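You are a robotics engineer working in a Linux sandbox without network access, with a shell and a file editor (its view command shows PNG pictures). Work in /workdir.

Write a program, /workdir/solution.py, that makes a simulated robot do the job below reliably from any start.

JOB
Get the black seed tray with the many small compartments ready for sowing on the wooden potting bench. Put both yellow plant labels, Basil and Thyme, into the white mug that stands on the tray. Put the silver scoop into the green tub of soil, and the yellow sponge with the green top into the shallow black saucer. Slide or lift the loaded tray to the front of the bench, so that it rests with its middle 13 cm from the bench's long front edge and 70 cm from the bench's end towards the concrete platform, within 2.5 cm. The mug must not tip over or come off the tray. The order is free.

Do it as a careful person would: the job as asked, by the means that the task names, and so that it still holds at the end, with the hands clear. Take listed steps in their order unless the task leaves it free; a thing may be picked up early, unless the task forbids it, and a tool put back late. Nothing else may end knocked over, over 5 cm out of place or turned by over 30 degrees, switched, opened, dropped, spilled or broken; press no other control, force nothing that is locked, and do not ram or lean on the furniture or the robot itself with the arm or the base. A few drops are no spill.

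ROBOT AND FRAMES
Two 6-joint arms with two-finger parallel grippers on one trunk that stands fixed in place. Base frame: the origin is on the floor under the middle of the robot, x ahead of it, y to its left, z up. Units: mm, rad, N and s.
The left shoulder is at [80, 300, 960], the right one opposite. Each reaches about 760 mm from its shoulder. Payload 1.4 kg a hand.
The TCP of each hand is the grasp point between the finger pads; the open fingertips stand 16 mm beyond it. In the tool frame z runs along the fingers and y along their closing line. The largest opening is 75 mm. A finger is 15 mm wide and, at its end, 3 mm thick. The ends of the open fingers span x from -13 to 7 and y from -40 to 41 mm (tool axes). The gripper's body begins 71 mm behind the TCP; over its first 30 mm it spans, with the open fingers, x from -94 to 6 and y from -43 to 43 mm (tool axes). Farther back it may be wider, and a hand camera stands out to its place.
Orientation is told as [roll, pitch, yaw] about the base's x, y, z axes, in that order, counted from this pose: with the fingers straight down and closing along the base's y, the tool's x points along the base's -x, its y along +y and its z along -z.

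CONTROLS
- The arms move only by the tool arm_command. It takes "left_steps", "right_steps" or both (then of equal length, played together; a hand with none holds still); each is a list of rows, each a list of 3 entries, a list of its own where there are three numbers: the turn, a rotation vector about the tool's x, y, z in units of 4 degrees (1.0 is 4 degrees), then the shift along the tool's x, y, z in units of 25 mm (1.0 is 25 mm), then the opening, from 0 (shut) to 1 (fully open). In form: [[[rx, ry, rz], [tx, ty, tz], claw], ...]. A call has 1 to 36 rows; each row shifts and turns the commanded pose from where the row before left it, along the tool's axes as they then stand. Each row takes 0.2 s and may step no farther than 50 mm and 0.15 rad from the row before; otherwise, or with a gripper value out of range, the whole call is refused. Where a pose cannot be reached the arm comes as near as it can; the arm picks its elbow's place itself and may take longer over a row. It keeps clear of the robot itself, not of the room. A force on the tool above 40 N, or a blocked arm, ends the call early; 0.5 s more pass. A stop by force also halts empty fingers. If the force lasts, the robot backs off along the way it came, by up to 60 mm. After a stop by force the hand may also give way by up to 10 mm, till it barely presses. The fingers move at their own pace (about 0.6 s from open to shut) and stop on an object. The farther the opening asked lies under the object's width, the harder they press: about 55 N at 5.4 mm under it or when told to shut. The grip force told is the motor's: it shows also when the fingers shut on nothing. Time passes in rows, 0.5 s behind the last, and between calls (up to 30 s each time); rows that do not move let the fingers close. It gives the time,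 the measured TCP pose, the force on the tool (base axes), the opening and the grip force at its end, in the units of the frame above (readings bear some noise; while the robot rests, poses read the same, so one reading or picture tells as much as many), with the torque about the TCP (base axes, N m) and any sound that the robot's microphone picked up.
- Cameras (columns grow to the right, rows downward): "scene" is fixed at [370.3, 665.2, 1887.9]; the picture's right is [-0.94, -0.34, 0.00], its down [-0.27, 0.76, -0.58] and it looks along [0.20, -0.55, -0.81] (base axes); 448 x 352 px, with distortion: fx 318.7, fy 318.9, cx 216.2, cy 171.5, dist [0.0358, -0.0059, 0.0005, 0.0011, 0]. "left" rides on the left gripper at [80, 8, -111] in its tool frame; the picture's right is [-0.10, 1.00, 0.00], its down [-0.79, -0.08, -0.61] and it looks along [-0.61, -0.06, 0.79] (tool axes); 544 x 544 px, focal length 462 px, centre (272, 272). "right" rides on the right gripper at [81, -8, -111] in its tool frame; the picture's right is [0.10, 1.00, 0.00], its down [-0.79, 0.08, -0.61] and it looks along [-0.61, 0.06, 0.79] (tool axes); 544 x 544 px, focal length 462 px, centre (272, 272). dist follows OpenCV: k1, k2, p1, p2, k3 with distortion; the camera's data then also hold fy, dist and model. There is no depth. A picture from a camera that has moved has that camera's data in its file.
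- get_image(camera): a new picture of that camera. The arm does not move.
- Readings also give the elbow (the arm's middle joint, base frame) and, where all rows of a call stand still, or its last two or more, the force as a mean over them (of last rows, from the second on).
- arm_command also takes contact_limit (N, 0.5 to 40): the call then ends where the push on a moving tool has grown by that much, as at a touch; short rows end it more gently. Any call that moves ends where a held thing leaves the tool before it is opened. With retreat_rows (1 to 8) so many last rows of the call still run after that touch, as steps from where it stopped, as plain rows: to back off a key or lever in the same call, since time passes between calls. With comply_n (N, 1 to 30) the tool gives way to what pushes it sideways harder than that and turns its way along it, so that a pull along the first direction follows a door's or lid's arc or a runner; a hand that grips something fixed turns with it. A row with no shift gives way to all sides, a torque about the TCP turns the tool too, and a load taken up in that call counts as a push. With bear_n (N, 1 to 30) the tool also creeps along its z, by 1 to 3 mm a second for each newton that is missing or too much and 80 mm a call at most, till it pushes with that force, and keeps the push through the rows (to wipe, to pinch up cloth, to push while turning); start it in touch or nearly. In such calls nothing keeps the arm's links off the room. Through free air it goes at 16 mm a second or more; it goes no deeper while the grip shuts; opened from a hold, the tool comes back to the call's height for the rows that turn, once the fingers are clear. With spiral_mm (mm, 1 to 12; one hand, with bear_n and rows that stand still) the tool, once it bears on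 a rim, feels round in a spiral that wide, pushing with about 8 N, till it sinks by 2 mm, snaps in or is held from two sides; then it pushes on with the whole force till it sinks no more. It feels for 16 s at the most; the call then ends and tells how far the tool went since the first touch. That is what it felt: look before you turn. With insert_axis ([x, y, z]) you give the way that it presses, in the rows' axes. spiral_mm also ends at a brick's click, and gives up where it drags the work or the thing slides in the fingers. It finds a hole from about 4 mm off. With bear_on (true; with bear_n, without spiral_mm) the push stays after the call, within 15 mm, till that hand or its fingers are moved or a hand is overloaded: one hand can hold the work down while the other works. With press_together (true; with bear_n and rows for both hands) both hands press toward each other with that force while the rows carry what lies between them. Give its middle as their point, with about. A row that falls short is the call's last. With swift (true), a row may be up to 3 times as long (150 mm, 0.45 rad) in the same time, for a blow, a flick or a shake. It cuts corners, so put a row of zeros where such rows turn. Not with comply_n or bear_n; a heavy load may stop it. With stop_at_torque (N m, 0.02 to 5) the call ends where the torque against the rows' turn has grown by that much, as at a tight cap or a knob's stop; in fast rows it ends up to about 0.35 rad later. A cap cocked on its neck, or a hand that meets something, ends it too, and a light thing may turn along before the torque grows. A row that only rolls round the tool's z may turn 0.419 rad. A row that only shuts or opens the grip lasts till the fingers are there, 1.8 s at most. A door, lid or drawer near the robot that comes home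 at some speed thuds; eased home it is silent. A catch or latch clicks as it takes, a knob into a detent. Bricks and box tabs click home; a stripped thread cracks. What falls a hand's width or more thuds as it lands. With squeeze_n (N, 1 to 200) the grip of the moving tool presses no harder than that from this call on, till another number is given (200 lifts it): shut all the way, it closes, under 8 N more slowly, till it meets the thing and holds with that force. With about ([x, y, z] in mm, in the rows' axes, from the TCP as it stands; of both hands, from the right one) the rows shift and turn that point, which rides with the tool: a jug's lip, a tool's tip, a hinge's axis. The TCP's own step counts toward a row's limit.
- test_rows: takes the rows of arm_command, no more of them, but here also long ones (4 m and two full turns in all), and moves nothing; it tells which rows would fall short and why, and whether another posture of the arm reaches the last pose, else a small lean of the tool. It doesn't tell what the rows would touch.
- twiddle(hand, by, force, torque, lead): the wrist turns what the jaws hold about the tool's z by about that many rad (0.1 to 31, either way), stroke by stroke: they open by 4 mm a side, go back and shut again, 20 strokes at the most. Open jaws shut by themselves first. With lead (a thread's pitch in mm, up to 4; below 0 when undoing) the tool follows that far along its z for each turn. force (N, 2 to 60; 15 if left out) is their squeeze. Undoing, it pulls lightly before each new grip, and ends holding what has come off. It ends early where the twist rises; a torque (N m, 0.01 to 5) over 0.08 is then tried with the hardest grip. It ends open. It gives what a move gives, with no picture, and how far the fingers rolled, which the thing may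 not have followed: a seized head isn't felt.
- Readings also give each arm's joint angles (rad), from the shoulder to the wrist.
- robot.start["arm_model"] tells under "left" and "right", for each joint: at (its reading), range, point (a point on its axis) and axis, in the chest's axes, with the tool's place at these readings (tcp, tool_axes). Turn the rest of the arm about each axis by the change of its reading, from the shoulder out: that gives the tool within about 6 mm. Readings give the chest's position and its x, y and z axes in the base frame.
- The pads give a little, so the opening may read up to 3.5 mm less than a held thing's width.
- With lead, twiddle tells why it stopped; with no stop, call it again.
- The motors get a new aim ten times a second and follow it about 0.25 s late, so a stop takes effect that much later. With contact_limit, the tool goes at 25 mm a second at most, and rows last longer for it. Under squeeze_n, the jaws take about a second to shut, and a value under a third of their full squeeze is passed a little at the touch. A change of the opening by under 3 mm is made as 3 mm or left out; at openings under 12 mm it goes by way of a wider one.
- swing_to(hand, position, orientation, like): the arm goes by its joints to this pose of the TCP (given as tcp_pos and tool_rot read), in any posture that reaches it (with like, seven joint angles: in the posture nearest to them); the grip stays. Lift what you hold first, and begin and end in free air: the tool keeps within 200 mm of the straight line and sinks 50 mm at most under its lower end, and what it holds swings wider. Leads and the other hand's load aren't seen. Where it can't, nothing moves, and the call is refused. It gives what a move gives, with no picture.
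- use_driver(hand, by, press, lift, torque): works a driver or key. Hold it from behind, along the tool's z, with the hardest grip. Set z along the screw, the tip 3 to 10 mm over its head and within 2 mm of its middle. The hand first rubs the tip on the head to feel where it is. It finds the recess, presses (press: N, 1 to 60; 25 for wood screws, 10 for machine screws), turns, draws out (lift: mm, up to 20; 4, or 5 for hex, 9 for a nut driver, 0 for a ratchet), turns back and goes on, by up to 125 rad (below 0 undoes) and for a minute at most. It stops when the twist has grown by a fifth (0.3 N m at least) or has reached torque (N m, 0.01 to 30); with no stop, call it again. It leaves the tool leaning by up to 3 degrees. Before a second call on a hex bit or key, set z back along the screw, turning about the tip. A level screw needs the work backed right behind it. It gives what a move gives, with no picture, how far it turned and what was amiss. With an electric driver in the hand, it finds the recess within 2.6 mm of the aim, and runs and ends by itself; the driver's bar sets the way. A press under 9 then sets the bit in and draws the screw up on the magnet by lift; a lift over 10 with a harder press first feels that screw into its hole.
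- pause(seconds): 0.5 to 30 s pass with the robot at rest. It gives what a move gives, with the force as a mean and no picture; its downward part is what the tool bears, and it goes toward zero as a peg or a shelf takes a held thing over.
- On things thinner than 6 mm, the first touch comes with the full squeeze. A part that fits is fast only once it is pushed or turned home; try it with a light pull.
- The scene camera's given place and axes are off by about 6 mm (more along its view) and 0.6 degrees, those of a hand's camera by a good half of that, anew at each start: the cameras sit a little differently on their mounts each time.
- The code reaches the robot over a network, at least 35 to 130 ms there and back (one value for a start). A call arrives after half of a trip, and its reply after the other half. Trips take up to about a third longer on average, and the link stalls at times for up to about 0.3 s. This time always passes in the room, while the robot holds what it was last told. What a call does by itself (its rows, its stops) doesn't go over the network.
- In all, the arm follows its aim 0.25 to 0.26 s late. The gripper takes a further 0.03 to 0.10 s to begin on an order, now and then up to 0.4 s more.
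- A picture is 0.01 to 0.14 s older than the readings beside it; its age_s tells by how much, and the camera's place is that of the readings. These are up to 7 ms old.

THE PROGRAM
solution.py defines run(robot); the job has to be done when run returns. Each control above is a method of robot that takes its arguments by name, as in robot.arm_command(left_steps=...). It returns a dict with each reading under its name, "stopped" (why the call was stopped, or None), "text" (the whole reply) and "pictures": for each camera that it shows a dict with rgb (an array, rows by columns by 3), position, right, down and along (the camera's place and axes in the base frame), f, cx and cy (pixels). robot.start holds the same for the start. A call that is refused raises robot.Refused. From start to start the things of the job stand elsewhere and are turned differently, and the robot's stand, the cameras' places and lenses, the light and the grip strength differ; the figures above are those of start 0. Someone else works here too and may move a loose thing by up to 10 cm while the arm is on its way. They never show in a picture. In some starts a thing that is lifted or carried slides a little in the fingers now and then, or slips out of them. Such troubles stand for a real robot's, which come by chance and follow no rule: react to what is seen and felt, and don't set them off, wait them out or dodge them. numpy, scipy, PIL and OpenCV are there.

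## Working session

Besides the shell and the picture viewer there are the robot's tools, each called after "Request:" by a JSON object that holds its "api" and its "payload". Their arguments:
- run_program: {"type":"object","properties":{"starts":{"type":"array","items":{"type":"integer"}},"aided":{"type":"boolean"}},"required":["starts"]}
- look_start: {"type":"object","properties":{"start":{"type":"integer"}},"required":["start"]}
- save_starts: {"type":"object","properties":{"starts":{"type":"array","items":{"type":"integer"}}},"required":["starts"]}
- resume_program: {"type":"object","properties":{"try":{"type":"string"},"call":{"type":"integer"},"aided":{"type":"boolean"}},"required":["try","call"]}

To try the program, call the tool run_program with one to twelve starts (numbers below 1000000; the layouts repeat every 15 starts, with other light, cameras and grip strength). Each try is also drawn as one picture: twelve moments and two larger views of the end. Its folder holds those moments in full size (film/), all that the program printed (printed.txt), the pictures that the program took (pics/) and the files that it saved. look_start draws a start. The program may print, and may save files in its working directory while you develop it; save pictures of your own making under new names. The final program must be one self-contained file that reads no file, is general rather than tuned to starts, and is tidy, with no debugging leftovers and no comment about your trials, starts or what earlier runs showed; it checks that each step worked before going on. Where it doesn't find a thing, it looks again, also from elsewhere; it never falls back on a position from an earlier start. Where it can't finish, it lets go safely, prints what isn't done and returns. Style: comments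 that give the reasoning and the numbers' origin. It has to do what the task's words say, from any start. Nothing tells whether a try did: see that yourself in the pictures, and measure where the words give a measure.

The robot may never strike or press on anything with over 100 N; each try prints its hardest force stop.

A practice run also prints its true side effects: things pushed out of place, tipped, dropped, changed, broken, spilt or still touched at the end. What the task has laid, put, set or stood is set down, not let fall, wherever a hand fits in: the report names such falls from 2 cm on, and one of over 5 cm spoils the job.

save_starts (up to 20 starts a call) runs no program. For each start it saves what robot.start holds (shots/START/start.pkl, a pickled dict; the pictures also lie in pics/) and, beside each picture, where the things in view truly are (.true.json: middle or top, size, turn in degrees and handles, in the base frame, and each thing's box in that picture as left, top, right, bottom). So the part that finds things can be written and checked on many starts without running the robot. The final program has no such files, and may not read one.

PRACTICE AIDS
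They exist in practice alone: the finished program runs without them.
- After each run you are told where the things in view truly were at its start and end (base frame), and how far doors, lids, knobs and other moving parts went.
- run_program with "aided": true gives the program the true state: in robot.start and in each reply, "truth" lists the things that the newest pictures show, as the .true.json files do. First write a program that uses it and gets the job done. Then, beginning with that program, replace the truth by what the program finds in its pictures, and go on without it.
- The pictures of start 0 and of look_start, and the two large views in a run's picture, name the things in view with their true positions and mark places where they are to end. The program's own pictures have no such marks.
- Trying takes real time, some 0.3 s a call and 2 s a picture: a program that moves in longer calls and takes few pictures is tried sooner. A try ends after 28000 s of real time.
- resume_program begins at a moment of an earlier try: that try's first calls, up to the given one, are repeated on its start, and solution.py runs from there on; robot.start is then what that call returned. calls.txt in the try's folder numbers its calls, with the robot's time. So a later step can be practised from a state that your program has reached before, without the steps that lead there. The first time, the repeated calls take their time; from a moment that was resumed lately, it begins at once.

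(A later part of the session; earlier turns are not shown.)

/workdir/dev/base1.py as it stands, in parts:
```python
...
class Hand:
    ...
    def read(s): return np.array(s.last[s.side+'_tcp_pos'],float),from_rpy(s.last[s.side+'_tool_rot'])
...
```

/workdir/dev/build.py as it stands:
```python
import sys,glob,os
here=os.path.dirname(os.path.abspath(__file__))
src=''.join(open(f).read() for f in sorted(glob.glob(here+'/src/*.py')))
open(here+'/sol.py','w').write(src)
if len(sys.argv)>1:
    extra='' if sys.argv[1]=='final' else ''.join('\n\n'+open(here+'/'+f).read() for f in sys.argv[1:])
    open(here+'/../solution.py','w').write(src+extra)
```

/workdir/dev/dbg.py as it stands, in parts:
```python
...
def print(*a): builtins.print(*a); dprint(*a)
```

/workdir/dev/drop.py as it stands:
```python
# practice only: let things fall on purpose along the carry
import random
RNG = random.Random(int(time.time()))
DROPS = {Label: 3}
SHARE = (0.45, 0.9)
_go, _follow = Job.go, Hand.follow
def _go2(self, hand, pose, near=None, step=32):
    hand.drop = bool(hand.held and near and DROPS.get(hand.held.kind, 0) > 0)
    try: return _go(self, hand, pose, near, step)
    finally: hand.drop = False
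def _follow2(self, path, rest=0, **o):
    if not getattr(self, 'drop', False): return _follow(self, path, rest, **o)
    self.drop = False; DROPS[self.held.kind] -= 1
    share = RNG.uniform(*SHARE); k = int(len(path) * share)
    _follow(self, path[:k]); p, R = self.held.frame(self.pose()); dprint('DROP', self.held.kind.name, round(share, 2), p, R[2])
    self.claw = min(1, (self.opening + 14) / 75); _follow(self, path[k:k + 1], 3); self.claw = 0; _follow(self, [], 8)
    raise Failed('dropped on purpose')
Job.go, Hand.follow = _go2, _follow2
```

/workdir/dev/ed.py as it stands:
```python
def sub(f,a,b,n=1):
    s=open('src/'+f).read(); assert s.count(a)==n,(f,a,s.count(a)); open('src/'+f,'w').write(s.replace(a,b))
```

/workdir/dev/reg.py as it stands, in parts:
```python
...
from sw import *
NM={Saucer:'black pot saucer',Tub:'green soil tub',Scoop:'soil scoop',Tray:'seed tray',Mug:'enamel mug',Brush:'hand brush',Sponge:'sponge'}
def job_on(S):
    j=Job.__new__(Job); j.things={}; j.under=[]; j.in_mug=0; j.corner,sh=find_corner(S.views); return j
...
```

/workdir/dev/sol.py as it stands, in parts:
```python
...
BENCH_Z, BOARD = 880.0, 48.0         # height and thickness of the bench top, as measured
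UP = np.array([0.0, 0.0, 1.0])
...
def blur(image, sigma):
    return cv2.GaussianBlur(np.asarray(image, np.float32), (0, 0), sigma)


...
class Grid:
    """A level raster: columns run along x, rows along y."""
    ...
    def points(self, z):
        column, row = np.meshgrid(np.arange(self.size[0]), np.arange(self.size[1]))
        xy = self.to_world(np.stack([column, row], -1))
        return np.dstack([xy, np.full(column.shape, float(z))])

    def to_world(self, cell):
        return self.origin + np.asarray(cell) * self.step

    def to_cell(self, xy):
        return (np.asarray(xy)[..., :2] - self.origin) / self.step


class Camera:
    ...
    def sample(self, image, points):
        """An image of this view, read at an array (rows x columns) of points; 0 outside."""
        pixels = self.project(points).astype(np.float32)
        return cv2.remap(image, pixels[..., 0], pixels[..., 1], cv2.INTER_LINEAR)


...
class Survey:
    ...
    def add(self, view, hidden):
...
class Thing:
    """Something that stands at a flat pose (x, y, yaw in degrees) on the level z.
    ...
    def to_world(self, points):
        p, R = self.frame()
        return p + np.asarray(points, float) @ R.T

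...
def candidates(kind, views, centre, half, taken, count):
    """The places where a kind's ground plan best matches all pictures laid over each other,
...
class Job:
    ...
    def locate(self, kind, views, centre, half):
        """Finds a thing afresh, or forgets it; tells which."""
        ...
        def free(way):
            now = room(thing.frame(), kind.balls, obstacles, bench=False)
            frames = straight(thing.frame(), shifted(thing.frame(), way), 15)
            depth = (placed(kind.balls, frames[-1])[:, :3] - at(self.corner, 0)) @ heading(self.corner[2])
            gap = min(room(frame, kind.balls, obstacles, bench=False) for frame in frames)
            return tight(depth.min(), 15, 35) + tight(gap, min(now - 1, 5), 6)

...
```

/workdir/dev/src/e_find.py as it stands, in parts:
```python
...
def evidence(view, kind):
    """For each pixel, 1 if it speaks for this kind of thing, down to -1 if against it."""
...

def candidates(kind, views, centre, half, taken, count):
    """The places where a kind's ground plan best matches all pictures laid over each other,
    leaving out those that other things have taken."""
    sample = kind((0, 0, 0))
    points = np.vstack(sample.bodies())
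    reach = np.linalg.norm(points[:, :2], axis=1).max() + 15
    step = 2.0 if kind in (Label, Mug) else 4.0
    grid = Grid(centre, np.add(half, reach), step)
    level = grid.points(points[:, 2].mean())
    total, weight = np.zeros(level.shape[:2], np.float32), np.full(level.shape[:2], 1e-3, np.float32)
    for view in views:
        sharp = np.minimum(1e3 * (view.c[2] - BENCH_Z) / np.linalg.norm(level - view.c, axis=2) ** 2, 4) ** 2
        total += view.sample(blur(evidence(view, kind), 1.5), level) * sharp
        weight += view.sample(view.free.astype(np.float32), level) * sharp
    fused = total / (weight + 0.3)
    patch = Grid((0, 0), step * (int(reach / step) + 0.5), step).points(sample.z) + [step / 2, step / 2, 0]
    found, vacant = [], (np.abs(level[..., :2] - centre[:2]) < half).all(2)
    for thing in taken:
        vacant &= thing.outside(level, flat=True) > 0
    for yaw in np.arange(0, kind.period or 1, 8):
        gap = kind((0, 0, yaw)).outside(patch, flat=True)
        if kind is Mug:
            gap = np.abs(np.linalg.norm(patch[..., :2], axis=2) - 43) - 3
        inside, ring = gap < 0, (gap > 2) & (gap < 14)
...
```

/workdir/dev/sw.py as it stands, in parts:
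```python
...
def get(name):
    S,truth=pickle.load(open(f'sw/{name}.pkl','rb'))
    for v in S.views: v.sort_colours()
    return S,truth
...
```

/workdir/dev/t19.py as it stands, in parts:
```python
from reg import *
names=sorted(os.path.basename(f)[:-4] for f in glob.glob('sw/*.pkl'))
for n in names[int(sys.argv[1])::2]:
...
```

View /workdir/dev/a.png

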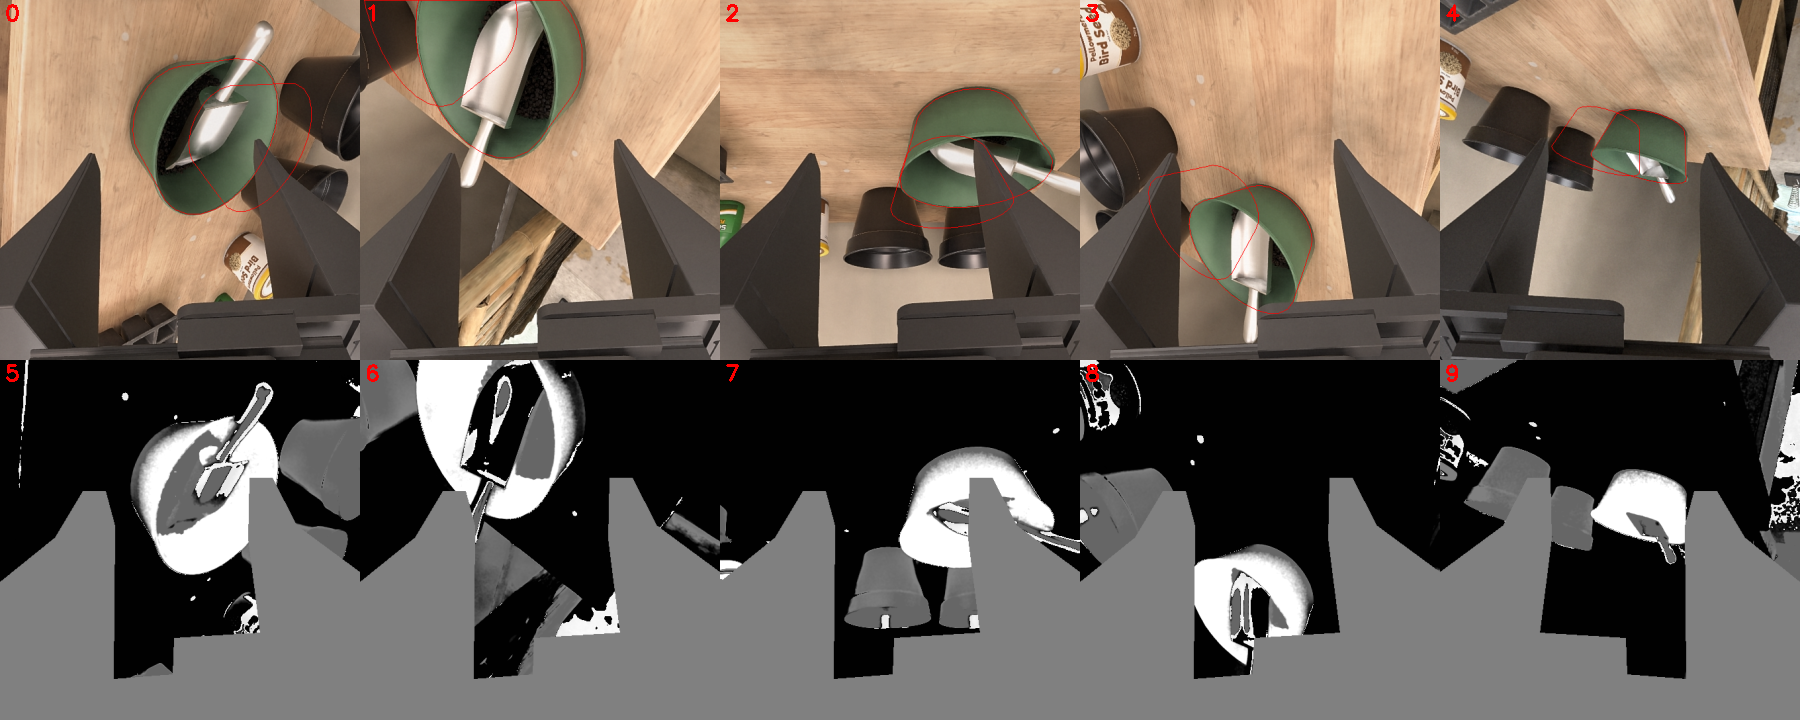

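```bash
cd /workdir/dev; cat > t20.py <<'E'
from reg import *
names=sorted(os.path.basename(f)[:-4] for f in glob.glob('sw/*.pkl'))
ev0=sol.evidence
for n in names[int(sys.argv[1])::2]:
    S,T=get(n); j=job_on(S); c,h=Thing(j.corner).to_world([190,-620,0]),(185,580)
    j.locate(Tray,S.views,c,h); off=j.things[Tray].xy-T['seed tray'][0]['centre'][:2]; out=[]
    for k in (Tub,Sponge,Saucer):
      for lo in (-1,0):
        sol.evidence=lambda v,k:np.maximum(ev0(v,k),lo)
        G=candidates(k,S.views,c,h,[j.things[Tray]],4)
        out.append(str([int(np.linalg.norm(g.xy-off-T[NM[k]][0]['centre'][:2])) for g in G][:3]).replace(' ','').ljust(14))
    sol.evidence=ev0
    print(n[2:],*out,flush=True)
E
(python3 t20.py 0 > r0.txt 2>&1 &  python3 t20.py 1 > r1.txt 2>&1; wait); cat r0.txt r1.txt | sort
```

```text
4_start30_0 [103,3]        [103,96,5]     [8,20,0]       [8,0,20]       [8]            [8]           
4_start30_1 [134,13]       [125,13]       [32,30,836]    [28,14,30]     [10,320]       [320,251,397] 
4_start31_0 [5,80,89]      [96,96,4]      [20,13,512]    [508,20,13]    [15]           [15]          
4_start31_1 [16,110,127]   [114,22]       [842,830,818]  [14,9,9]       [9,338]        [338,270,433] 
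4_start31_2 [123,11]       [123,16]       [845,12,845]   [12,9,9]       [13,338,432]   [338,432,270] 
4_start32_0 [103,6]        [103,6]        [10,8,18]      [10,8,19]      [13]           [13]          
4_start32_1 [127,20]       [113,23]       [21,754,750]   [17,24,17]     [11,289,363]   [363,289,194] 
4_start33_0 [110,2,68]     [110,77,2]     [20,17,18]     [20,17,15]     [7]            [7]           
4_start33_1 [121,11]       [123,11]       [24,24,33]     [17,15,24]     [8,275,349]    [275,349,196] 
4_start34_0 [95,4,70]      [95,79,4]      [10,20,18]     [10,18,20]     [11]           [15]          
4_start34_1 [108,18,60]    [104,14]       [6,15,33]      [6,15,11]      [12,287,357]   [357,287,335] 
5_start35_0 [123,7]        [123,7]        [18,8,17]      [18,8,17]      [3]            [3]           
5_start35_1 [92,96,7]      [95,124,8]     [18,8,19]      [18,8,19]      [3]            [3]           
5_start35_2 [96,11]        [117,11]       [16,20,10]     [16,20,10]     [3]            [3]           
5_start35_3 [91,3]         [94,3]         [18,17,9]      [18,9,17]      [2]            [2]           
5_start35_4 [89,95,6]      [98,123,11]    [4,6,4]        [4,6,4]        [2]            [2]           
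5_start35_5 [97,8]         [117,8]        [3,3,6]        [6,3,6]        [3]            [3]           
5_start35_6 [135,9]        [139,20]       [653,661,641]  [7,649,21]     [6]            [6]           
5_start38_0 [100,2,67]     [100,76,2]     [4,17,7]       [17,4,16]      [12]           [12]          
5_start38_1 [109,9]        [109,15]       [40,33,29]     [10,15,15]     [9,367,288]    [367,288,189] 
5_start39_0 [116,7]        [118,11]       [169,490,474]  [169,478,486]  [3]            [3]           
5_start39_1 [134,8]        [138,10]       [24,24,32]     [17,20,20]     [3]            [369,326,193] 
5_start39_2 [12,109,140]   [140,113,12]   [22,33,34]     [18,18,18]     [1]            [319,351,178] 
5_start40_0 [99,11]        [99,15]        [14,10,23]     [9,13,15]      [7]            [7,760]       
5_start40_1 [107,78,7]     [107,89,11]    [35,27,27]     [13,24,21]     [761,3]        [761,3,464]   
5_start40_2 [114,10,78]    [114,14]       [37,27,33]     [12,22,22]     [759,5]        [759,5,473]   
5_start40_3 [86,6]         [89,98,11]     [26,38,30]     [10,21,22]     [760,6]        [760,770,467] 
5_start40_4 [83,102,10]    [106,89,14]    [34,26,26]     [10,21,21]     [761,6]        [761,6,464]   
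5_start40_5 [112,13]       [116,13]       [36,24,28]     [10,24,20]     [762,8,272]    [762,272,293] 
5_start41_0 [95,5]         [95,1]         [180,28,11]    [180,28,11]    [15]           [15]          
5_start41_1 [6,113]        [99,6]         [13,24,19]     [13,24,19]     [15]           [15]          
5_start41_2 [101,9,68]     [100,74,9]     [13,14,16]     [13,14,16]     [12]           [12]          
5_start41_3 [0,94]         [94,91,99]     [11,20,25]     [11,20,25]     [15]           [15]          
5_start41_4 [5,113]        [99,94,84]     [12,24,17]     [13,24,17]     [11]           [15]          
5_start41_5 [119,18]       [117,19]       [5,21,20]      [5,24,11]      [9,286,371]    [371,286,189] 
5_start42_0 [91,7]         [96,7]         [6,17,10]      [6,17,10]      [11]           [12]          
5_start42_1 [96,74,7]      [100,83,7]     [5,36,33]      [5,16,15]      [809,12]       [809,826,475] 
5_start42_2 [105,9,71]     [109,77,9]     [33,4,38]      [4,26,14]      [808,12,451]   [808,444,12]  
5_start42_3 [84,91,3]      [89,8]         [36,36,5]      [5,15,15]      [808,11,825]   [808,821,458] 
5_start42_4 [95,77,7]      [99,86,7]      [5,36,33]      [5,16,15]      [808,11]       [808,826,469] 
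5_start42_5 [102,9,70]     [106,10]       [7,35,21]      [7,23,17]      [809,10,375]   [809,375,10]  
5_start42_6 [85,95,7]      [94,7]         [7,36,20]      [7,17,15]      [810,11,828]   [810,360,374] 
5_start43_0 [106,3]        [106,11]       [11,13,21]     [11,13,21]     [5]            [5]           
5_start43_1 [1,116]        [112,4]        [28,13,36]     [13,16,23]     [2,449,753]    [449,557,2]   
5_start43_2 [129,8]        [92,112,129]   [38,26,30]     [10,13,19]     [3,277,301]    [301,277,3]   
5_start44_0 [109,5]        [109,4]        [17,24,17]     [17,17,24]     [13]           [13]          
5_start44_1 [115,8]        [115,4]        [36,21,20]     [12,16,28]     [769,14,427]   [769,423,363] 
5_start44_2 [106,4,61]     [109,4]        [23,34,22]     [16,13,27]     [13,767]       [767,13,364]  
5_start44_3 [119,14]       [119,11]       [22,21,31]     [14,17,27]     [12]           [232,275,305] 
6_start40_0 [98,11]        [102,14]       [9,13,18]      [9,13,14]      [6]            [7,760]       
6_start40_1 [112]          [112]          [30,38,30]     [11,21,17]     [8,366,293]    [369,305,333] 
6_start40_2 [114]          [118]          [36,25,28]     [12,23,20]     [7,369,292]    [369,292,7]   
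6_start40_3 [111]          [111,13]       [41,29,11]     [11,22,22]     [7,355,292]    [365,292,312] 
```

```bash
cd /workdir/dev; python3 - <<'E'
from ed import sub
sub('e_find.py','''    level = grid.points(points[:, 2].mean())
''','''    level, tall = grid.points(points[:, 2].mean()), TALL * points[:, 2].std() * UP
''')
sub('e_find.py','''        total += view.sample(blur(evidence(view, kind), 1.5), level) * sharp
''','''        image = blur(evidence(view, kind), 1.5)      # a thing shows at its foot and at its top
        total += np.minimum(view.sample(image, level - tall), view.sample(image, level + tall)) * sharp
''')
sub('e_find.py','''def candidates(''','''TALL = 0.8
def candidates(''')
E
python3 build.py; cat > t20.py <<'E'
from reg import *
names=sorted(os.path.basename(f)[:-4] for f in glob.glob('sw/*.pkl'))
for n in names[int(sys.argv[1])::4]:
    S,T=get(n); j=job_on(S); c,h=Thing(j.corner).to_world([190,-620,0]),(185,580)
    j.locate(Tray,S.views,c,h); off=j.things[Tray].xy-T['seed tray'][0]['centre'][:2]; out=[]
    for k in (Tub,Sponge,Saucer,Scoop,Tray,Brush):
      for lo in (0,0.8):
        sol.TALL=lo
        G=candidates(k,S.views,c,h,[j.things[Tray]]*(k is not Tray),4)
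        D=[int(np.linalg.norm(g.xy-off-T[NM[k]][0]['centre'][:2])) for g in G]
        out.append(('%d:%d'%([d<45 for d in D].index(True),min(D)) if min(D+[99])<45 else 'no').ljust(5))
      out.append('|')
    print(n[2:],*out,flush=True)
E
(python3 t20.py 0 > r0.txt 2>&1 &  python3 t20.py 3 > r1.txt 2>&1; wait); cat r0.txt r1.txt | sort
```

```text
4_start30_0 1:4   no    | 0:1   0:1   | 0:8   0:4   | 0:9   0:6   | 0:3   no    | 0:9   3:43  |
4_start31_1 1:16  no    | 3:41  0:16  | 0:10  0:6   | no    no    | 0:4   1:8   | 0:5   no    |
4_start31_2 1:11  2:18  | 1:9   0:16  | 0:13  0:5   | no    no    | 0:4   3:8   | 0:4   no    |
4_start33_0 1:2   no    | 0:6   0:3   | 0:7   0:3   | 0:9   0:4   | 0:2   0:8   | 0:6   no    |
4_start33_1 1:11  no    | 0:23  0:12  | 0:8   0:4   | no    no    | 0:2   2:3   | 0:5   no    |
5_start35_0 1:7   no    | 0:4   0:2   | 0:3   0:2   | 0:13  0:10  | 0:6   no    | 0:15  no    |
5_start35_1 2:8   no    | 0:8   0:2   | 0:3   0:2   | 0:14  0:13  | 0:5   no    | 0:15  2:41  |
5_start35_4 2:6   no    | 0:4   0:8   | 0:2   0:2   | 0:13  0:8   | 0:5   no    | 0:17  3:43  |
5_start35_5 1:8   no    | 0:2   0:10  | 0:3   0:0   | 0:14  0:10  | 0:6   no    | 0:15  3:27  |
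5_start38_1 1:9   no    | 0:29  0:13  | 0:10  0:6   | no    no    | 0:1   2:1   | 0:4   no    |
5_start39_0 1:7   no    | 3:21  0:5   | 0:2   0:3   | 0:12  0:12  | 0:4   no    | 0:17  no    |
5_start40_0 1:10  no    | 0:10  0:1   | 0:6   0:2   | 0:12  0:9   | 0:4   no    | 0:5   no    |
5_start40_1 2:7   no    | 0:27  0:7   | 1:3   0:3   | 0:12  0:7   | 0:1   no    | 0:7   no    |
5_start40_4 2:10  no    | 0:26  0:6   | 1:6   0:2   | 0:10  0:6   | 0:0   no    | 0:9   no    |
5_start40_5 1:13  no    | 0:24  0:8   | 1:8   0:4   | 0:11  2:8   | 0:11  no    | 0:7   no    |
5_start41_2 1:9   no    | 0:13  0:1   | 0:12  0:8   | 0:4   0:4   | 0:4   2:4   | 0:2   3:32  |
5_start41_3 0:0   no    | 0:10  0:4   | 0:15  0:7   | 0:5   0:0   | 0:1   1:9   | 0:4   no    |
5_start42_0 1:8   no    | 0:5   0:2   | 0:12  0:8   | 0:8   0:2   | 0:5   no    | 0:3   1:27  |
5_start42_1 2:7   no    | 0:5   0:12  | 1:12  0:7   | 0:5   0:2   | 0:4   no    | 0:4   3:39  |
5_start42_4 2:7   no    | 0:5   0:12  | 1:11  0:7   | 0:7   0:1   | 0:4   no    | 0:4   no    |
5_start42_5 1:9   no    | 0:6   0:7   | 1:10  0:6   | 0:0   0:3   | 0:2   no    | 0:4   no    |
5_start43_1 0:1   no    | 0:13  0:4   | 0:2   0:2   | 0:13  0:9   | 0:3   no    | 0:10  no    |
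5_start43_2 1:8   no    | 0:10  0:6   | 0:3   0:0   | no    no    | 0:4   no    | 0:10  no    |
5_start44_2 1:4   no    | 0:22  0:14  | 0:13  0:9   | 0:4   2:4   | 0:4   no    | 0:1   no    |
5_start44_3 1:14  no    | 0:20  0:14  | 0:13  0:9   | no    no    | 0:4   0:3   | 0:4   no    |
6_start40_2 no    no    | 0:25  0:8   | 0:6   0:2   | no    no    | 0:10  no    | 0:9   no    |
6_start40_3 no    no    | 0:11  0:9   | 0:7   0:4   | no    no    | 0:3   0:3   | 0:5   no    |
```

```bash
cd /workdir/dev; cat > t21.py <<'E'
from reg import *
S,T=get(sys.argv[1]); j=job_on(S); c,h=Thing(j.corner).to_world([190,-620,0]),(185,580)
ims=[]
for kind in (Tub,Tray):
  for zs in ((45,45),(10,10),(85,85),(10,82)) if kind is Tub else ((25,25),(45,45),(5,45)):
    grid=Grid(c,np.add(h,110),4.0); level=grid.points(880+np.mean(zs)); total=0; weight=1e-3
    for view in S.views:
        sharp = np.minimum(1e3 * (view.c[2] - BENCH_Z) / np.linalg.norm(level - view.c, axis=2) ** 2, 4) ** 2
        im=blur(evidence(view,kind),1.5)
        total=total+np.minimum(*[view.sample(im,grid.points(880+z)) for z in zs])*sharp
        weight=weight+view.sample(view.free.astype(np.float32),level)*sharp
    f=total/(weight+0.3); im=np.dstack([np.clip(f*127+128,0,255).astype(np.uint8)]*3).copy()
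    cv2.circle(im,tuple(int(x) for x in grid.to_cell(T[NM[kind]][0]['centre'][:2])),24,(255,0,0))
    ims.append(im)
cv2.imwrite('a.png',cv2.resize(np.hstack(ims),None,fx=1.7,fy=1.7)[...,::-1])
E
python3 t21.py 016_start40_1
```

```text
(no output)
```

View /workdir/dev/a.png

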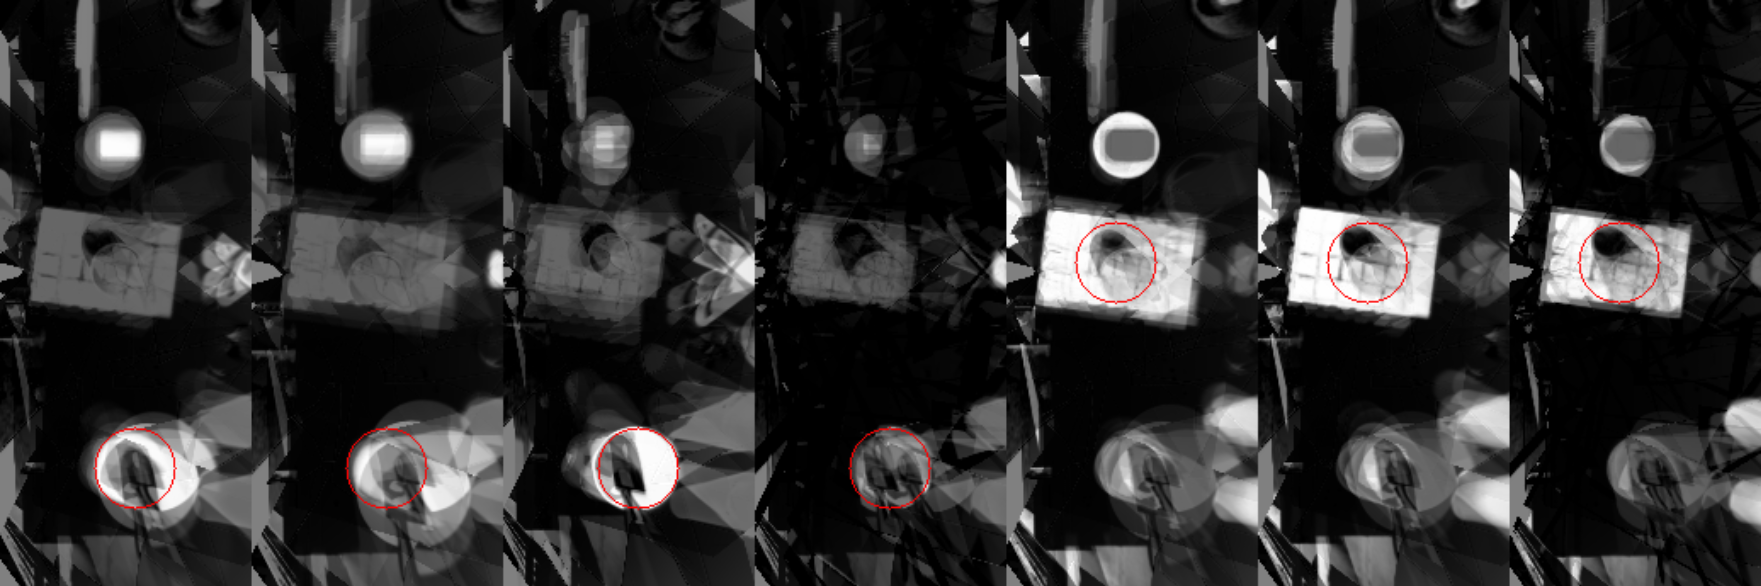

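```bash
cd /workdir/dev; cat > t22.py <<'E'
from reg import *
S,T=get(sys.argv[1]); j=job_on(S); c,h=Thing(j.corner).to_world([190,-620,0]),(185,580)
ims=[]; f0=cv2.filter2D
def spy(a,d,k,**kw):
    m=f0(a,d,k,**kw); last[:]=[a,k,m]; first.append((a,k,m)); return m
last=[]
cv2.filter2D=spy
for kind in (Tub,Tray):
  for t in (0,.8):
    sol.TALL=t; first=[]
    G=candidates(kind,S.views,c,h,[],4); a,k,m=first[1 if kind is Tray else 0]; print([g.pose for g in G],k.shape,k.min(),k.max(),(k>0).sum(),(k<0).sum())
    kk=np.zeros_like(a); kk[:k.shape[0],:k.shape[1]]=np.sign(k)
    H=340
    ims+=[np.clip(x[:H]*s+128,0,255).astype(np.uint8) for x,s in ((a,127),(m,250),(kk,100))]
cv2.imwrite('a.png',np.hstack(ims))
E
python3 t22.py 016_start40_1
```

```text
[array([747.2, 456.3,   0. ])] (57, 57) -0.0010245901639344263 0.0005305039787798408 1885 488
[array([447.2,  72.3,   0. ]), array([463.2, -47.7,   0. ]), array([471.2, -31.7,   0. ]), array([467.2,  44.3,   0. ])] (57, 57) -0.0010245901639344263 0.0005305039787798408 1885 488
[array([576.8, -18.1,   8. ]), array([572.8, -30.1,   0. ]), array([620.8, -14.1,   8. ]), array([616.8, -26.1,   0. ])] (105, 105) -0.0005841121495327102 0.00022040996253030638 4537 856
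[array([568.8, -22.1,   8. ]), array([580.8,  -6.1,  24. ]), array([588.8, -26.1,  24. ]), array([560.8, -34.1, 176. ])] (105, 105) -0.0005841121495327102 0.00022040996253030638 4537 856
```

View /workdir/dev/a.png

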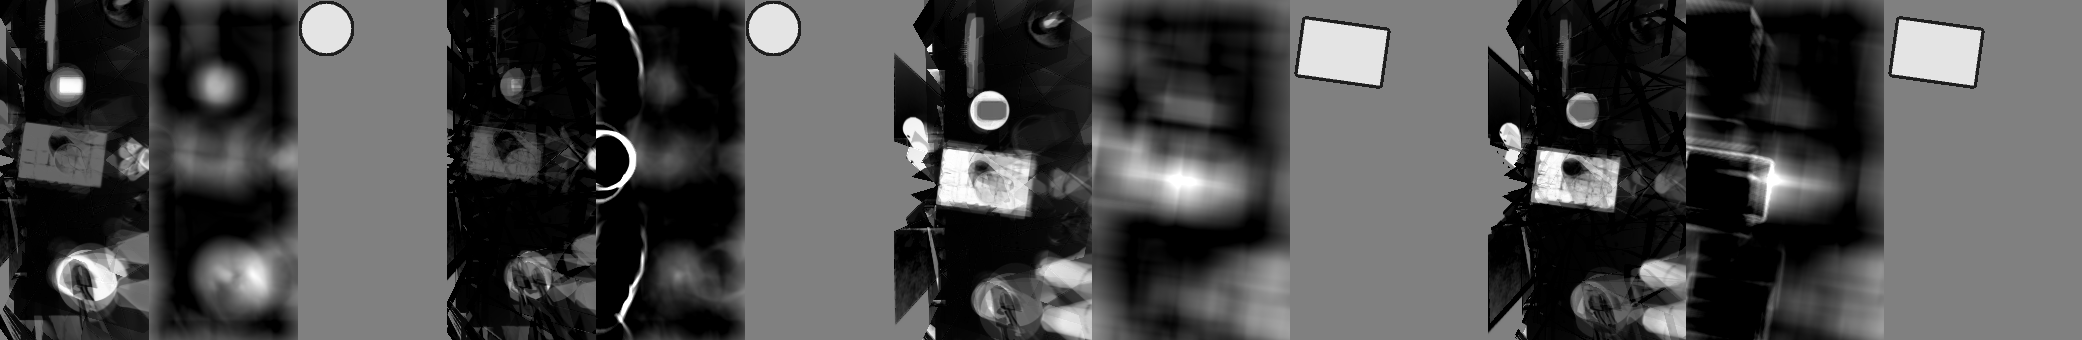

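```bash
cd /workdir/dev; python3 - <<'E'
from ed import sub
s=open('src/e_find.py').read()
a=s.index('    level, tall = grid'); b=s.index('    patch = Grid')
s=s[:a]+'''    images = [blur(evidence(view, kind), 1.5) for view in views]

    def overlaid(z):
        level, total, weight = grid.points(z), 0.0, 0.3
        for view, image in zip(views, images):
            sharp = np.minimum(1e3 * (view.c[2] - BENCH_Z) / np.linalg.norm(level - view.c, axis=2) ** 2, 4) ** 2
            total += view.sample(image, level) * sharp
            weight += view.sample(view.free.astype(np.float32), level) * sharp
        return (total / weight).astype(np.float32)

    # A tall thing smears away from the cameras at its foot, and towards them at its top.
    fused = np.minimum(*(overlaid(points[:, 2].mean() + side * points[:, 2].std()) for side in (-TALL, TALL)))
    level = grid.points(sample.z)
'''+s[b:]
open('src/e_find.py','w').write(s)
E
python3 build.py; sed -i 's/for lo in (0,0.8)/for lo in (0,0.8,1)/' t20.py; (python3 t20.py 0 > r0.txt 2>&1 &  python3 t20.py 3 > r1.txt 2>&1; wait); cat r0.txt r1.txt | sort
```

```text
4_start30_0 1:4   0:23  0:24  | 0:1   0:1   0:1   | 0:8   0:4   0:0   | 0:9   0:7   0:7   | 0:3   0:6   0:3   | 0:9   0:3   0:7   |
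4_start31_1 1:16  0:22  0:18  | 3:41  0:16  0:12  | 0:9   0:6   0:2   | no    no    no    | 0:4   0:8   0:5   | 0:5   0:7   no    |
4_start31_2 1:11  0:23  0:18  | 1:9   0:16  0:11  | 0:13  0:5   0:1   | no    no    no    | 0:4   0:8   0:5   | 0:4   0:7   0:7   |
4_start33_0 1:2   0:22  0:18  | 0:6   0:3   0:1   | 0:7   0:3   0:1   | 0:9   0:6   0:6   | 0:2   0:6   0:6   | 0:6   0:7   0:7   |
4_start33_1 1:11  0:23  0:23  | 0:23  0:13  0:8   | 0:8   0:4   0:1   | no    no    no    | 0:2   0:3   0:5   | 0:5   0:2   0:2   |
5_start35_0 1:7   0:27  0:19  | 0:3   0:2   0:2   | 0:2   0:2   0:5   | 0:14  0:13  0:9   | 0:5   0:5   0:5   | 0:15  0:12  0:8   |
5_start35_1 2:8   0:27  0:27  | 0:8   0:3   0:3   | 0:3   0:2   0:5   | 0:14  0:9   0:9   | 0:5   0:1   0:1   | 0:15  0:12  0:16  |
5_start35_4 2:7   0:26  0:26  | 0:4   0:8   0:8   | 0:2   0:2   0:6   | 0:13  0:12  0:8   | 0:5   0:1   0:1   | 0:17  0:17  0:18  |
5_start35_5 1:8   0:24  0:24  | 0:2   0:10  0:10  | 0:3   0:0   0:4   | 0:14  0:10  0:10  | 0:6   0:7   0:7   | 0:15  0:13  0:11  |
5_start38_1 1:9   0:18  0:7   | 0:29  0:13  0:9   | 0:10  0:6   0:2   | no    no    no    | 0:1   0:4   0:1   | 0:5   0:9   0:5   |
5_start39_0 1:7   0:27  0:31  | 3:21  0:2   0:5   | 0:2   0:3   0:7   | 0:12  0:9   0:9   | 0:4   0:9   0:7   | 0:17  0:17  no    |
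5_start40_0 1:10  0:22  0:18  | 0:10  0:1   0:1   | 0:6   0:2   0:1   | 0:12  0:6   0:6   | 0:4   0:9   0:12  | 0:5   0:5   0:4   |
5_start40_1 2:7   0:23  0:19  | 0:27  0:7   0:3   | 1:3   0:0   0:0   | 0:12  0:7   0:7   | 0:1   0:9   0:8   | 0:7   0:7   0:7   |
5_start40_4 2:10  0:23  0:18  | 0:26  0:6   0:2   | 1:6   0:2   0:1   | 0:10  0:6   0:6   | 0:0   0:9   0:9   | 0:9   0:5   0:9   |
5_start40_5 1:13  0:28  0:24  | 0:24  0:8   0:5   | 1:8   0:4   0:1   | 0:12  0:9   0:9   | 0:11  0:6   0:4   | 0:7   0:3   0:6   |
5_start41_2 1:9   0:20  0:16  | 0:13  0:1   0:1   | 0:12  0:8   0:4   | 0:4   0:6   0:6   | 0:4   0:7   0:1   | 0:3   0:5   0:1   |
5_start41_3 0:0   0:17  0:21  | 0:10  0:4   0:4   | 0:15  0:7   0:7   | 0:5   0:0   0:0   | 0:1   0:9   0:3   | 0:4   0:8   0:8   |
5_start42_0 1:7   0:20  0:12  | 0:6   0:2   0:2   | 0:11  0:7   0:3   | 0:7   0:2   0:2   | 0:4   0:7   0:4   | 0:4   0:9   0:6   |
5_start42_1 2:7   0:20  0:20  | 0:5   0:12  0:8   | 1:12  0:7   0:3   | 0:4   0:2   0:1   | 0:4   0:6   0:5   | 0:4   0:4   0:0   |
5_start42_4 2:7   0:20  0:20  | 0:6   0:12  0:8   | 1:11  0:7   0:3   | 0:7   0:2   0:2   | 0:4   0:10  0:5   | 0:4   0:9   0:0   |
5_start42_5 1:9   0:18  0:18  | 0:7   0:7   0:7   | 1:10  0:6   0:6   | 0:0   0:0   0:3   | 0:2   0:7   0:3   | 0:4   0:5   0:1   |
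5_start43_1 0:1   0:24  0:28  | 0:12  0:5   0:2   | 0:2   0:2   0:3   | 0:13  0:9   0:5   | 0:4   0:9   0:8   | 0:10  0:10  0:10  |
5_start43_2 1:8   0:24  0:31  | 0:9   0:7   0:3   | 0:3   0:0   0:0   | no    no    no    | 0:3   0:8   0:6   | 0:9   0:7   0:7   |
5_start44_2 1:4   0:19  0:15  | 0:22  0:14  0:10  | 0:13  0:9   0:6   | 0:4   0:4   0:4   | 0:4   0:5   0:1   | 0:1   0:1   0:1   |
5_start44_3 1:14  0:19  0:11  | 0:20  0:14  0:10  | 0:13  0:9   0:5   | no    no    no    | 0:4   0:3   0:0   | 0:4   0:8   0:8   |
6_start40_2 no    0:22  0:22  | 0:25  0:8   0:5   | 0:6   0:3   0:2   | no    no    no    | 0:10  0:6   0:2   | 0:8   0:4   0:11  |
6_start40_3 no    0:23  0:19  | 0:12  0:9   0:5   | 0:7   0:4   0:1   | no    no    no    | 0:2   0:6   0:1   | 0:5   0:5   0:5   |
```

```bash
cd /workdir/dev; python3 - <<'E'
from ed import sub
sub('e_find.py','TALL = 0.8\n','')
sub('e_find.py','(-TALL, TALL)))\n','(-0.8, 0.8)))\n    fused -= fused.min()\n')
E
python3 build.py; python3 sw.py 016_start36 016_start37; (python3 reg.py 0 2 > r0.txt 2>&1 &  python3 reg.py 1 2 > r1.txt 2>&1; wait); cat r0.txt r1.txt | sort | sed 's/bru \(0...\)(1[0-9],0)!!/bru \1/' | grep '!!\|Error\|^3[67]'; cat r0.txt r1.txt | wc -l
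```

```text
35_5 sau 0.93 tub 0.81 sco 0.54 tra 0.80 mug 0.43 bru 0.72 spo 0.72(15,0)!! L0/0 0.00 [] mug 1 
35_6 sau 0.87 tub 0.70 sco -0.00 tra 0.83 mug 0.46 bru 0.72 spo 0.55(17,0)!! L0/0 0.01 [] mug 1 
36_0 sau 0.96 tub 0.84 sco 0.50 tra 0.81 mug 0.54 bru 0.69 spo 0.93 L2/2 0.93 [1, 3] mug 0 
36_1 sau 0.68 tub 0.83 sco 0.45 tra 0.79 mug 0.45 bru 0.68 spo 0.57 L2/2 0.96 [2, 3] mug 0 
36_2 sau 0.63 tub 0.78 sco -0.00 tra 0.84 mug 0.45 bru 0.65 spo 0.58 L0/0 0.00 [] mug 1 
37_0 sau 0.96 tub 0.76 sco 0.45 tra 0.58 mug 0.41 bru 0.66 spo 0.95 L2/2 0.90 [3, 1] mug 0 
37_1 sau 0.64 tub 0.65 sco -0.00 tra 0.63 mug 0.41 bru 0.68 spo 0.52 L0/0 0.00 [] mug 1 
58
```

```bash
cd /workdir/dev; cat >> drop.py <<'E'
ONLY = ('put_labels', 'put_sponge')
_undone = Job.undone
Job.undone = lambda self, views: {k: v for k, v in _undone(self, views).items() if k.__name__ in ONLY}
E
python3 build.py dbg.py drop.py
```

```text
(no output)
```

Request:
{"api": "run_program", "payload": {"starts": [30,31,32,33,34,38], "aided": true}}

```text
start 30: the program ran to its end; ended at 854 s after 376 calls; force stops 0; side effects: none; picture: runs/017_start30/film.png
truly, at the start (base frame, mm): plant label middle [510.0, -170.0, 883.0], turned 0.0 degrees; enamel mug middle [601.0, 26.0, 970.0], turned 0.0 degrees; plant label middle [495.0, -239.0, 881.0], turned 7.0 degrees; soil scoop middle [495.0, 390.0, 901.0], turned 90.0 degrees; green soil tub middle [683.0, 428.0, 926.0], turned -93.0 degrees; sponge middle [623.0, -177.0, 896.0]; black pot saucer middle [658.0, -400.0, 892.0], turned -89.0 degrees; seed tray middle [606.0, 71.0, 905.0], turned 6.0 degrees; potting bench top top [760.0, -130.0, 880.0], turned -90.0 degrees; hand brush middle [540.0, -550.0, 919.0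], turned -88.0 degrees; left potting bench drawer middle [680.0, 193.0, 741.0], slid to 0.0 (shut 0.0, open 385.0); right potting bench drawer middle [680.0, -452.0, 741.0], slid to -0.0 (shut 0.0, open 385.0)
truly, at the end (base frame, mm): enamel mug middle [601.0, 25.0, 970.0], turned 0.0 degrees; plant label middle [600.0, 11.0, 980.0], turned 51.0 degrees; soil scoop middle [495.0, 390.0, 901.0], turned 90.0 degrees; green soil tub middle [683.0, 428.0, 926.0], turned -93.0 degrees; sponge middle [664.0, -401.0, 900.0]; black pot saucer middle [658.0, -400.0, 892.0], turned -88.0 degrees; seed tray middle [606.0, 71.0, 905.0], turned 6.0 degrees; potting bench top top [760.0, -130.0, 880.0], turned -90.0 degrees; hand brush middle [540.0, -550.0, 919.0], turned -88.0 degrees
truly, parts that move: left potting bench drawer slides from 0 (shut) to 385 (open) mm: 0 at the start, 0 to 0 on the way, 0 at the end; right potting bench drawer slides from 0 (shut) to 385 (open) mm: -0 at the start, -0 to -0 on the way, -0 at the end; desk fan speed dial turns from 0 (shut) to 120 (open) degrees: 0 at the start, 0 to 0 on the way, 0 at the end; small spray bottle trigger turns from 0 (shut) to 20 (open) degrees: -0 at the start, -0 to -0 on the way, -0 at the end; desk fan vanes turns from 0 (shut) to 180 (open) degrees: 0 at the start, 0 to 0 on the way, 0 at the end
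Looking again, as dropped on purpose.
Looking again, as dropped on purpose.
Looking again, as dropped on purpose.
Looking again, as the label was not found.
Not done: the labels are not both in the mug.

start 31: the program ran to its end; ended at 766 s after 341 calls; force stops 0; side effects: none; picture: runs/017_start31/film.png
truly, at the start (base frame, mm): plant label middle [560.0, -170.0, 881.0], turned 0.0 degrees; enamel mug middle [627.0, 48.0, 970.0], turned 0.0 degrees; plant label middle [546.0, -234.0, 882.0], turned -19.0 degrees; soil scoop middle [529.0, 387.0, 901.0], turned 89.0 degrees; green soil tub middle [700.0, 410.0, 926.0], turned 0.0 degrees; sponge middle [666.0, -98.0, 896.0]; black pot saucer middle [713.0, -425.0, 892.0], turned -82.0 degrees; seed tray middle [632.0, 93.0, 905.0], turned 6.0 degrees; potting bench top top [810.0, -130.0, 880.0], turned -90.0 degrees; hand brush middle [590.0, -550.0, 919.0], turned -88.0 degrees; left potting bench drawer middle [730.0, 193.0, 741.0], slid to 0.0 (shut 0.0, open 385.0); right potting bench drawer middle [730.0, -452.0, 741.0], slid to -0.0 (shut 0.0, open 385.0)
truly, at the end (base frame, mm): plant label middle [864.0, 39.0, 881.0], turned -100.0 degrees; enamel mug middle [627.0, 48.0, 970.0], turned 0.0 degrees; plant label middle [744.0, 7.0, 933.0], turned -28.0 degrees; soil scoop middle [529.0, 387.0, 901.0], turned 89.0 degrees; green soil tub middle [700.0, 410.0, 926.0], turned 0.0 degrees; sponge middle [711.0, -423.0, 900.0]; black pot saucer middle [713.0, -425.0, 892.0], turned -82.0 degrees; seed tray middle [632.0, 93.0, 905.0], turned 6.0 degrees; potting bench top top [810.0, -130.0, 880.0], turned -90.0 degrees; hand brush middle [590.0, -550.0, 919.0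], turned -88.0 degrees
truly, parts that move: left potting bench drawer slides from 0 (shut) to 385 (open) mm: 0 at the start, 0 to 0 on the way, 0 at the end; right potting bench drawer slides from 0 (shut) to 385 (open) mm: -0 at the start, -0 to -0 on the way, -0 at the end; small spray bottle trigger turns from 0 (shut) to 20 (open) degrees: -0 at the start, -0 to -0 on the way, -0 at the end; desk fan speed dial turns from 0 (shut) to 120 (open) degrees: 0 at the start, 0 to 0 on the way, 0 at the end; desk fan vanes turns from 0 (shut) to 180 (open) degrees: 0 at the start, 0 to 0 on the way, 0 at the end
Looking again, as dropped on purpose.
Looking again, as dropped on purpose.
Looking again, as dropped on purpose.
Looking again, as the label was not found.
Not done: the labels are not both in the mug.

start 32: the program ran to its end; ended at 1052 s after 436 calls; force stops 0; side effects: none; picture: runs/017_start32/film.png
truly, at the start (base frame, mm): plant label middle [509.0, -170.0, 883.0], turned -2.0 degrees; enamel mug middle [645.0, 35.0, 970.0], turned 0.0 degrees; plant label middle [520.0, -230.0, 881.0], turned 0.0 degrees; soil scoop middle [487.0, 408.0, 901.0], turned 93.0 degrees; green soil tub middle [680.0, 420.0, 926.0], turned -177.0 degrees; sponge middle [672.0, -164.0, 896.0]; black pot saucer middle [630.0, -350.0, 892.0], turned 0.0 degrees; seed tray middle [650.0, 80.0, 905.0], turned 6.0 degrees; potting bench top top [760.0, -130.0, 880.0], turned -90.0 degrees; hand brush middle [540.0, -550.0, 919.0], turned -88.0 degrees; right potting bench drawer middle [680.0, -452.0, 741.0], slid to -0.0 (shut 0.0, open 385.0); left potting bench drawer middle [680.0, 193.0, 741.0], slid to 0.0 (shut 0.0, open 385.0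)
truly, at the end (base frame, mm): plant label middle [447.0, -63.0, 881.0], turned -101.0 degrees; enamel mug middle [645.0, 35.0, 970.0], turned 0.0 degrees; soil scoop middle [487.0, 408.0, 901.0], turned 93.0 degrees; green soil tub middle [680.0, 420.0, 926.0], turned -177.0 degrees; sponge middle [632.0, -348.0, 900.0]; black pot saucer middle [630.0, -350.0, 892.0], turned 0.0 degrees; seed tray middle [650.0, 80.0, 905.0], turned 6.0 degrees; potting bench top top [760.0, -130.0, 880.0], turned -90.0 degrees; hand brush middle [540.0, -550.0, 919.0], turned -88.0 degrees
truly, parts that move: right potting bench drawer slides from 0 (shut) to 385 (open) mm: -0 at the start, -0 to -0 on the way, -0 at the end; left potting bench drawer slides from 0 (shut) to 385 (open) mm: 0 at the start, 0 to 0 on the way, 0 at the end; desk fan vanes turns from 0 (shut) to 180 (open) degrees: 0 at the start, 0 to 0 on the way, 0 at the end; desk fan speed dial turns from 0 (shut) to 120 (open) degrees: 0 at the start, 0 to 0 on the way, 0 at the end; small spray bottle trigger turns from 0 (shut) to 20 (open) degrees: -0 at the start, -0 to -0 on the way, -0 at the end
Looking again, as dropped on purpose.
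Looking again, as dropped on purpose.
Looking again, as dropped on purpose.
Looking again, as the label could not be gripped.
Not done: the labels are not both in the mug.

start 33: the program ran to its end; ended at 864 s after 385 calls; force stops 0; side effects: none; picture: runs/017_start33/film.png
truly, at the start (base frame, mm): plant label middle [510.0, -170.0, 882.0], turned 0.0 degrees; enamel mug middle [581.0, 59.0, 970.0], turned 0.0 degrees; plant label middle [491.0, -259.0, 881.0], turned -7.0 degrees; soil scoop middle [481.0, 447.0, 901.0], turned 88.0 degrees; green soil tub middle [667.0, 399.0, 926.0], turned -88.0 degrees; sponge middle [602.0, -130.0, 896.0]; black pot saucer middle [630.0, -350.0, 892.0], turned 0.0 degrees; seed tray middle [586.0, 104.0, 905.0], turned 6.0 degrees; potting bench top top [760.0, -130.0, 880.0], turned -90.0 degrees; hand brush middle [540.0, -550.0, 919.0], turned -88.0 degrees; left potting bench drawer middle [680.0, 193.0, 741.0], slid to 0.0 (shut 0.0, open 385.0); right potting bench drawer middle [680.0, -452.0, 741.0], slid to -0.0 (shut 0.0, open 385.0)
truly, at the end (base frame, mm): plant label middle [642.0, -89.0, 881.0], turned -172.0 degrees; enamel mug middle [581.0, 59.0, 970.0], turned 0.0 degrees; soil scoop middle [481.0, 447.0, 901.0], turned 88.0 degrees; green soil tub middle [667.0, 399.0, 926.0], turned -88.0 degrees; sponge middle [637.0, -348.0, 900.0]; black pot saucer middle [632.0, -350.0, 892.0], turned 0.0 degrees; seed tray middle [586.0, 104.0, 905.0], turned 6.0 degrees; potting bench top top [760.0, -130.0, 880.0], turned -90.0 degrees; hand brush middle [540.0, -550.0, 919.0], turned -88.0 degrees
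truly, parts that move: left potting bench drawer slides from 0 (shut) to 385 (open) mm: 0 at the start, 0 to 0 on the way, 0 at the end; right potting bench drawer slides from 0 (shut) to 385 (open) mm: -0 at the start, -0 to -0 on the way, -0 at the end; desk fan speed dial turns from 0 (shut) to 120 (open) degrees: 0 at the start, 0 to 0 on the way, 0 at the end; desk fan vanes turns from 0 (shut) to 180 (open) degrees: 0 at the start, 0 to 0 on the way, 0 at the end; small spray bottle trigger turns from 0 (shut) to 20 (open) degrees: -0 at the start, -0 to -0 on the way, -0 at the end
Looking again, as dropped on purpose.
Looking again, as dropped on purpose.
Looking again, as the label is out of reach.
Looking again, as the label is out of reach.
Not done: the labels are not both in the mug.

start 34: the program ran to its end; ended at 878 s after 382 calls; force stops 0; side effects: none; picture: runs/017_start34/film.png
truly, at the start (base frame, mm): plant label middle [510.0, -170.0, 881.0], turned 1.0 degrees; enamel mug middle [597.0, 30.0, 970.0], turned 0.0 degrees; plant label middle [494.0, -221.0, 883.0], turned -76.0 degrees; soil scoop middle [487.0, 435.0, 901.0], turned 83.0 degrees; green soil tub middle [650.0, 410.0, 926.0], turned 0.0 degrees; sponge middle [646.0, -126.0, 896.0]; black pot saucer middle [630.0, -350.0, 892.0], turned 0.0 degrees; seed tray middle [602.0, 75.0, 905.0], turned 6.0 degrees; potting bench top top [760.0, -130.0, 880.0], turned -90.0 degrees; right potting bench drawer middle [680.0, -452.0, 741.0], slid to -0.0 (shut 0.0, open 385.0); left potting bench drawer middle [680.0, 193.0, 741.0], slid to 0.0 (shut 0.0, open 385.0)
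truly, at the end (base frame, mm): plant label middle [722.0, -133.0, 881.0], turned 23.0 degrees; enamel mug middle [597.0, 30.0, 970.0], turned 0.0 degrees; soil scoop middle [487.0, 435.0, 901.0], turned 83.0 degrees; green soil tub middle [650.0, 410.0, 926.0], turned 0.0 degrees; sponge middle [634.0, -350.0, 900.0]; black pot saucer middle [630.0, -350.0, 892.0], turned 0.0 degrees; seed tray middle [602.0, 75.0, 905.0], turned 6.0 degrees; potting bench top top [760.0, -130.0, 880.0], turned -90.0 degrees; hand brush middle [540.0, -550.0, 919.0], turned -88.0 degrees
truly, parts that move: right potting bench drawer slides from 0 (shut) to 385 (open) mm: -0 at the start, -0 to -0 on the way, -0 at the end; left potting bench drawer slides from 0 (shut) to 385 (open) mm: 0 at the start, 0 to 0 on the way, 0 at the end; desk fan vanes turns from 0 (shut) to 180 (open) degrees: 0 at the start, 0 to 0 on the way, 0 at the end; desk fan speed dial turns from 0 (shut) to 120 (open) degrees: 0 at the start, 0 to 0 on the way, 0 at the end; small spray bottle trigger turns from 0 (shut) to 20 (open) degrees: -0 at the start, -0 to -0 on the way, -0 at the end
Looking again, as dropped on purpose.
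Looking again, as dropped on purpose.
Looking again, as the label was not found.
Looking again, as the label was not found.
Not done: the labels are not both in the mug.

start 38: the program ran to its end; ended at 697 s after 320 calls; force stops 0; side effects: none; picture: runs/017_start38/film.png
truly, at the start (base frame, mm): plant label middle [509.0, -170.0, 883.0], turned -2.0 degrees; enamel mug middle [645.0, 35.0, 970.0], turned 0.0 degrees; plant label middle [520.0, -230.0, 881.0], turned 0.0 degrees; soil scoop middle [495.0, 390.0, 901.0], turned 90.0 degrees; green soil tub middle [650.0, 410.0, 926.0], turned 0.0 degrees; sponge middle [650.0, -200.0, 896.0]; black pot saucer middle [630.0, -350.0, 892.0], turned 0.0 degrees; seed tray middle [650.0, 80.0, 905.0], turned 6.0 degrees; potting bench top top [760.0, -130.0, 880.0], turned -90.0 degrees; hand brush middle [540.0, -550.0, 919.0], turned -88.0 degrees; left potting bench drawer middle [680.0, 193.0, 741.0], slid to 0.0 (shut 0.0, open 385.0); right potting bench drawer middle [680.0, -452.0, 741.0], slid to -0.0 (shut 0.0, open 385.0)
truly, at the end (base frame, mm): enamel mug middle [645.0, 35.0, 970.0], turned 0.0 degrees; plant label middle [633.0, 27.0, 976.0], turned -164.0 degrees; soil scoop middle [495.0, 390.0, 901.0], turned 90.0 degrees; green soil tub middle [650.0, 410.0, 926.0], turned 0.0 degrees; sponge middle [636.0, -352.0, 900.0]; black pot saucer middle [630.0, -350.0, 892.0], turned 0.0 degrees; seed tray middle [650.0, 80.0, 905.0], turned 6.0 degrees; potting bench top top [760.0, -130.0, 880.0], turned -90.0 degrees; hand brush middle [540.0, -550.0, 919.0], turned -88.0 degrees
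truly, parts that move: left potting bench drawer slides from 0 (shut) to 385 (open) mm: 0 at the start, 0 to 0 on the way, 0 at the end; right potting bench drawer slides from 0 (shut) to 385 (open) mm: -0 at the start, -0 to -0 on the way, -0 at the end; desk fan vanes turns from 0 (shut) to 180 (open) degrees: 0 at the start, 0 to 0 on the way, 0 at the end; small spray bottle trigger turns from 0 (shut) to 20 (open) degrees: -0 at the start, -0 to -0 on the way, -0 at the end; desk fan speed dial turns from 0 (shut) to 120 (open) degrees: 0 at the start, 0 to 0 on the way, 0 at the end
Looking again, as dropped on purpose.
Looking again, as dropped on purpose.
Looking again, as the label was not found.
Looking again, as the label was not found.
Not done: the labels are not both in the mug.
```

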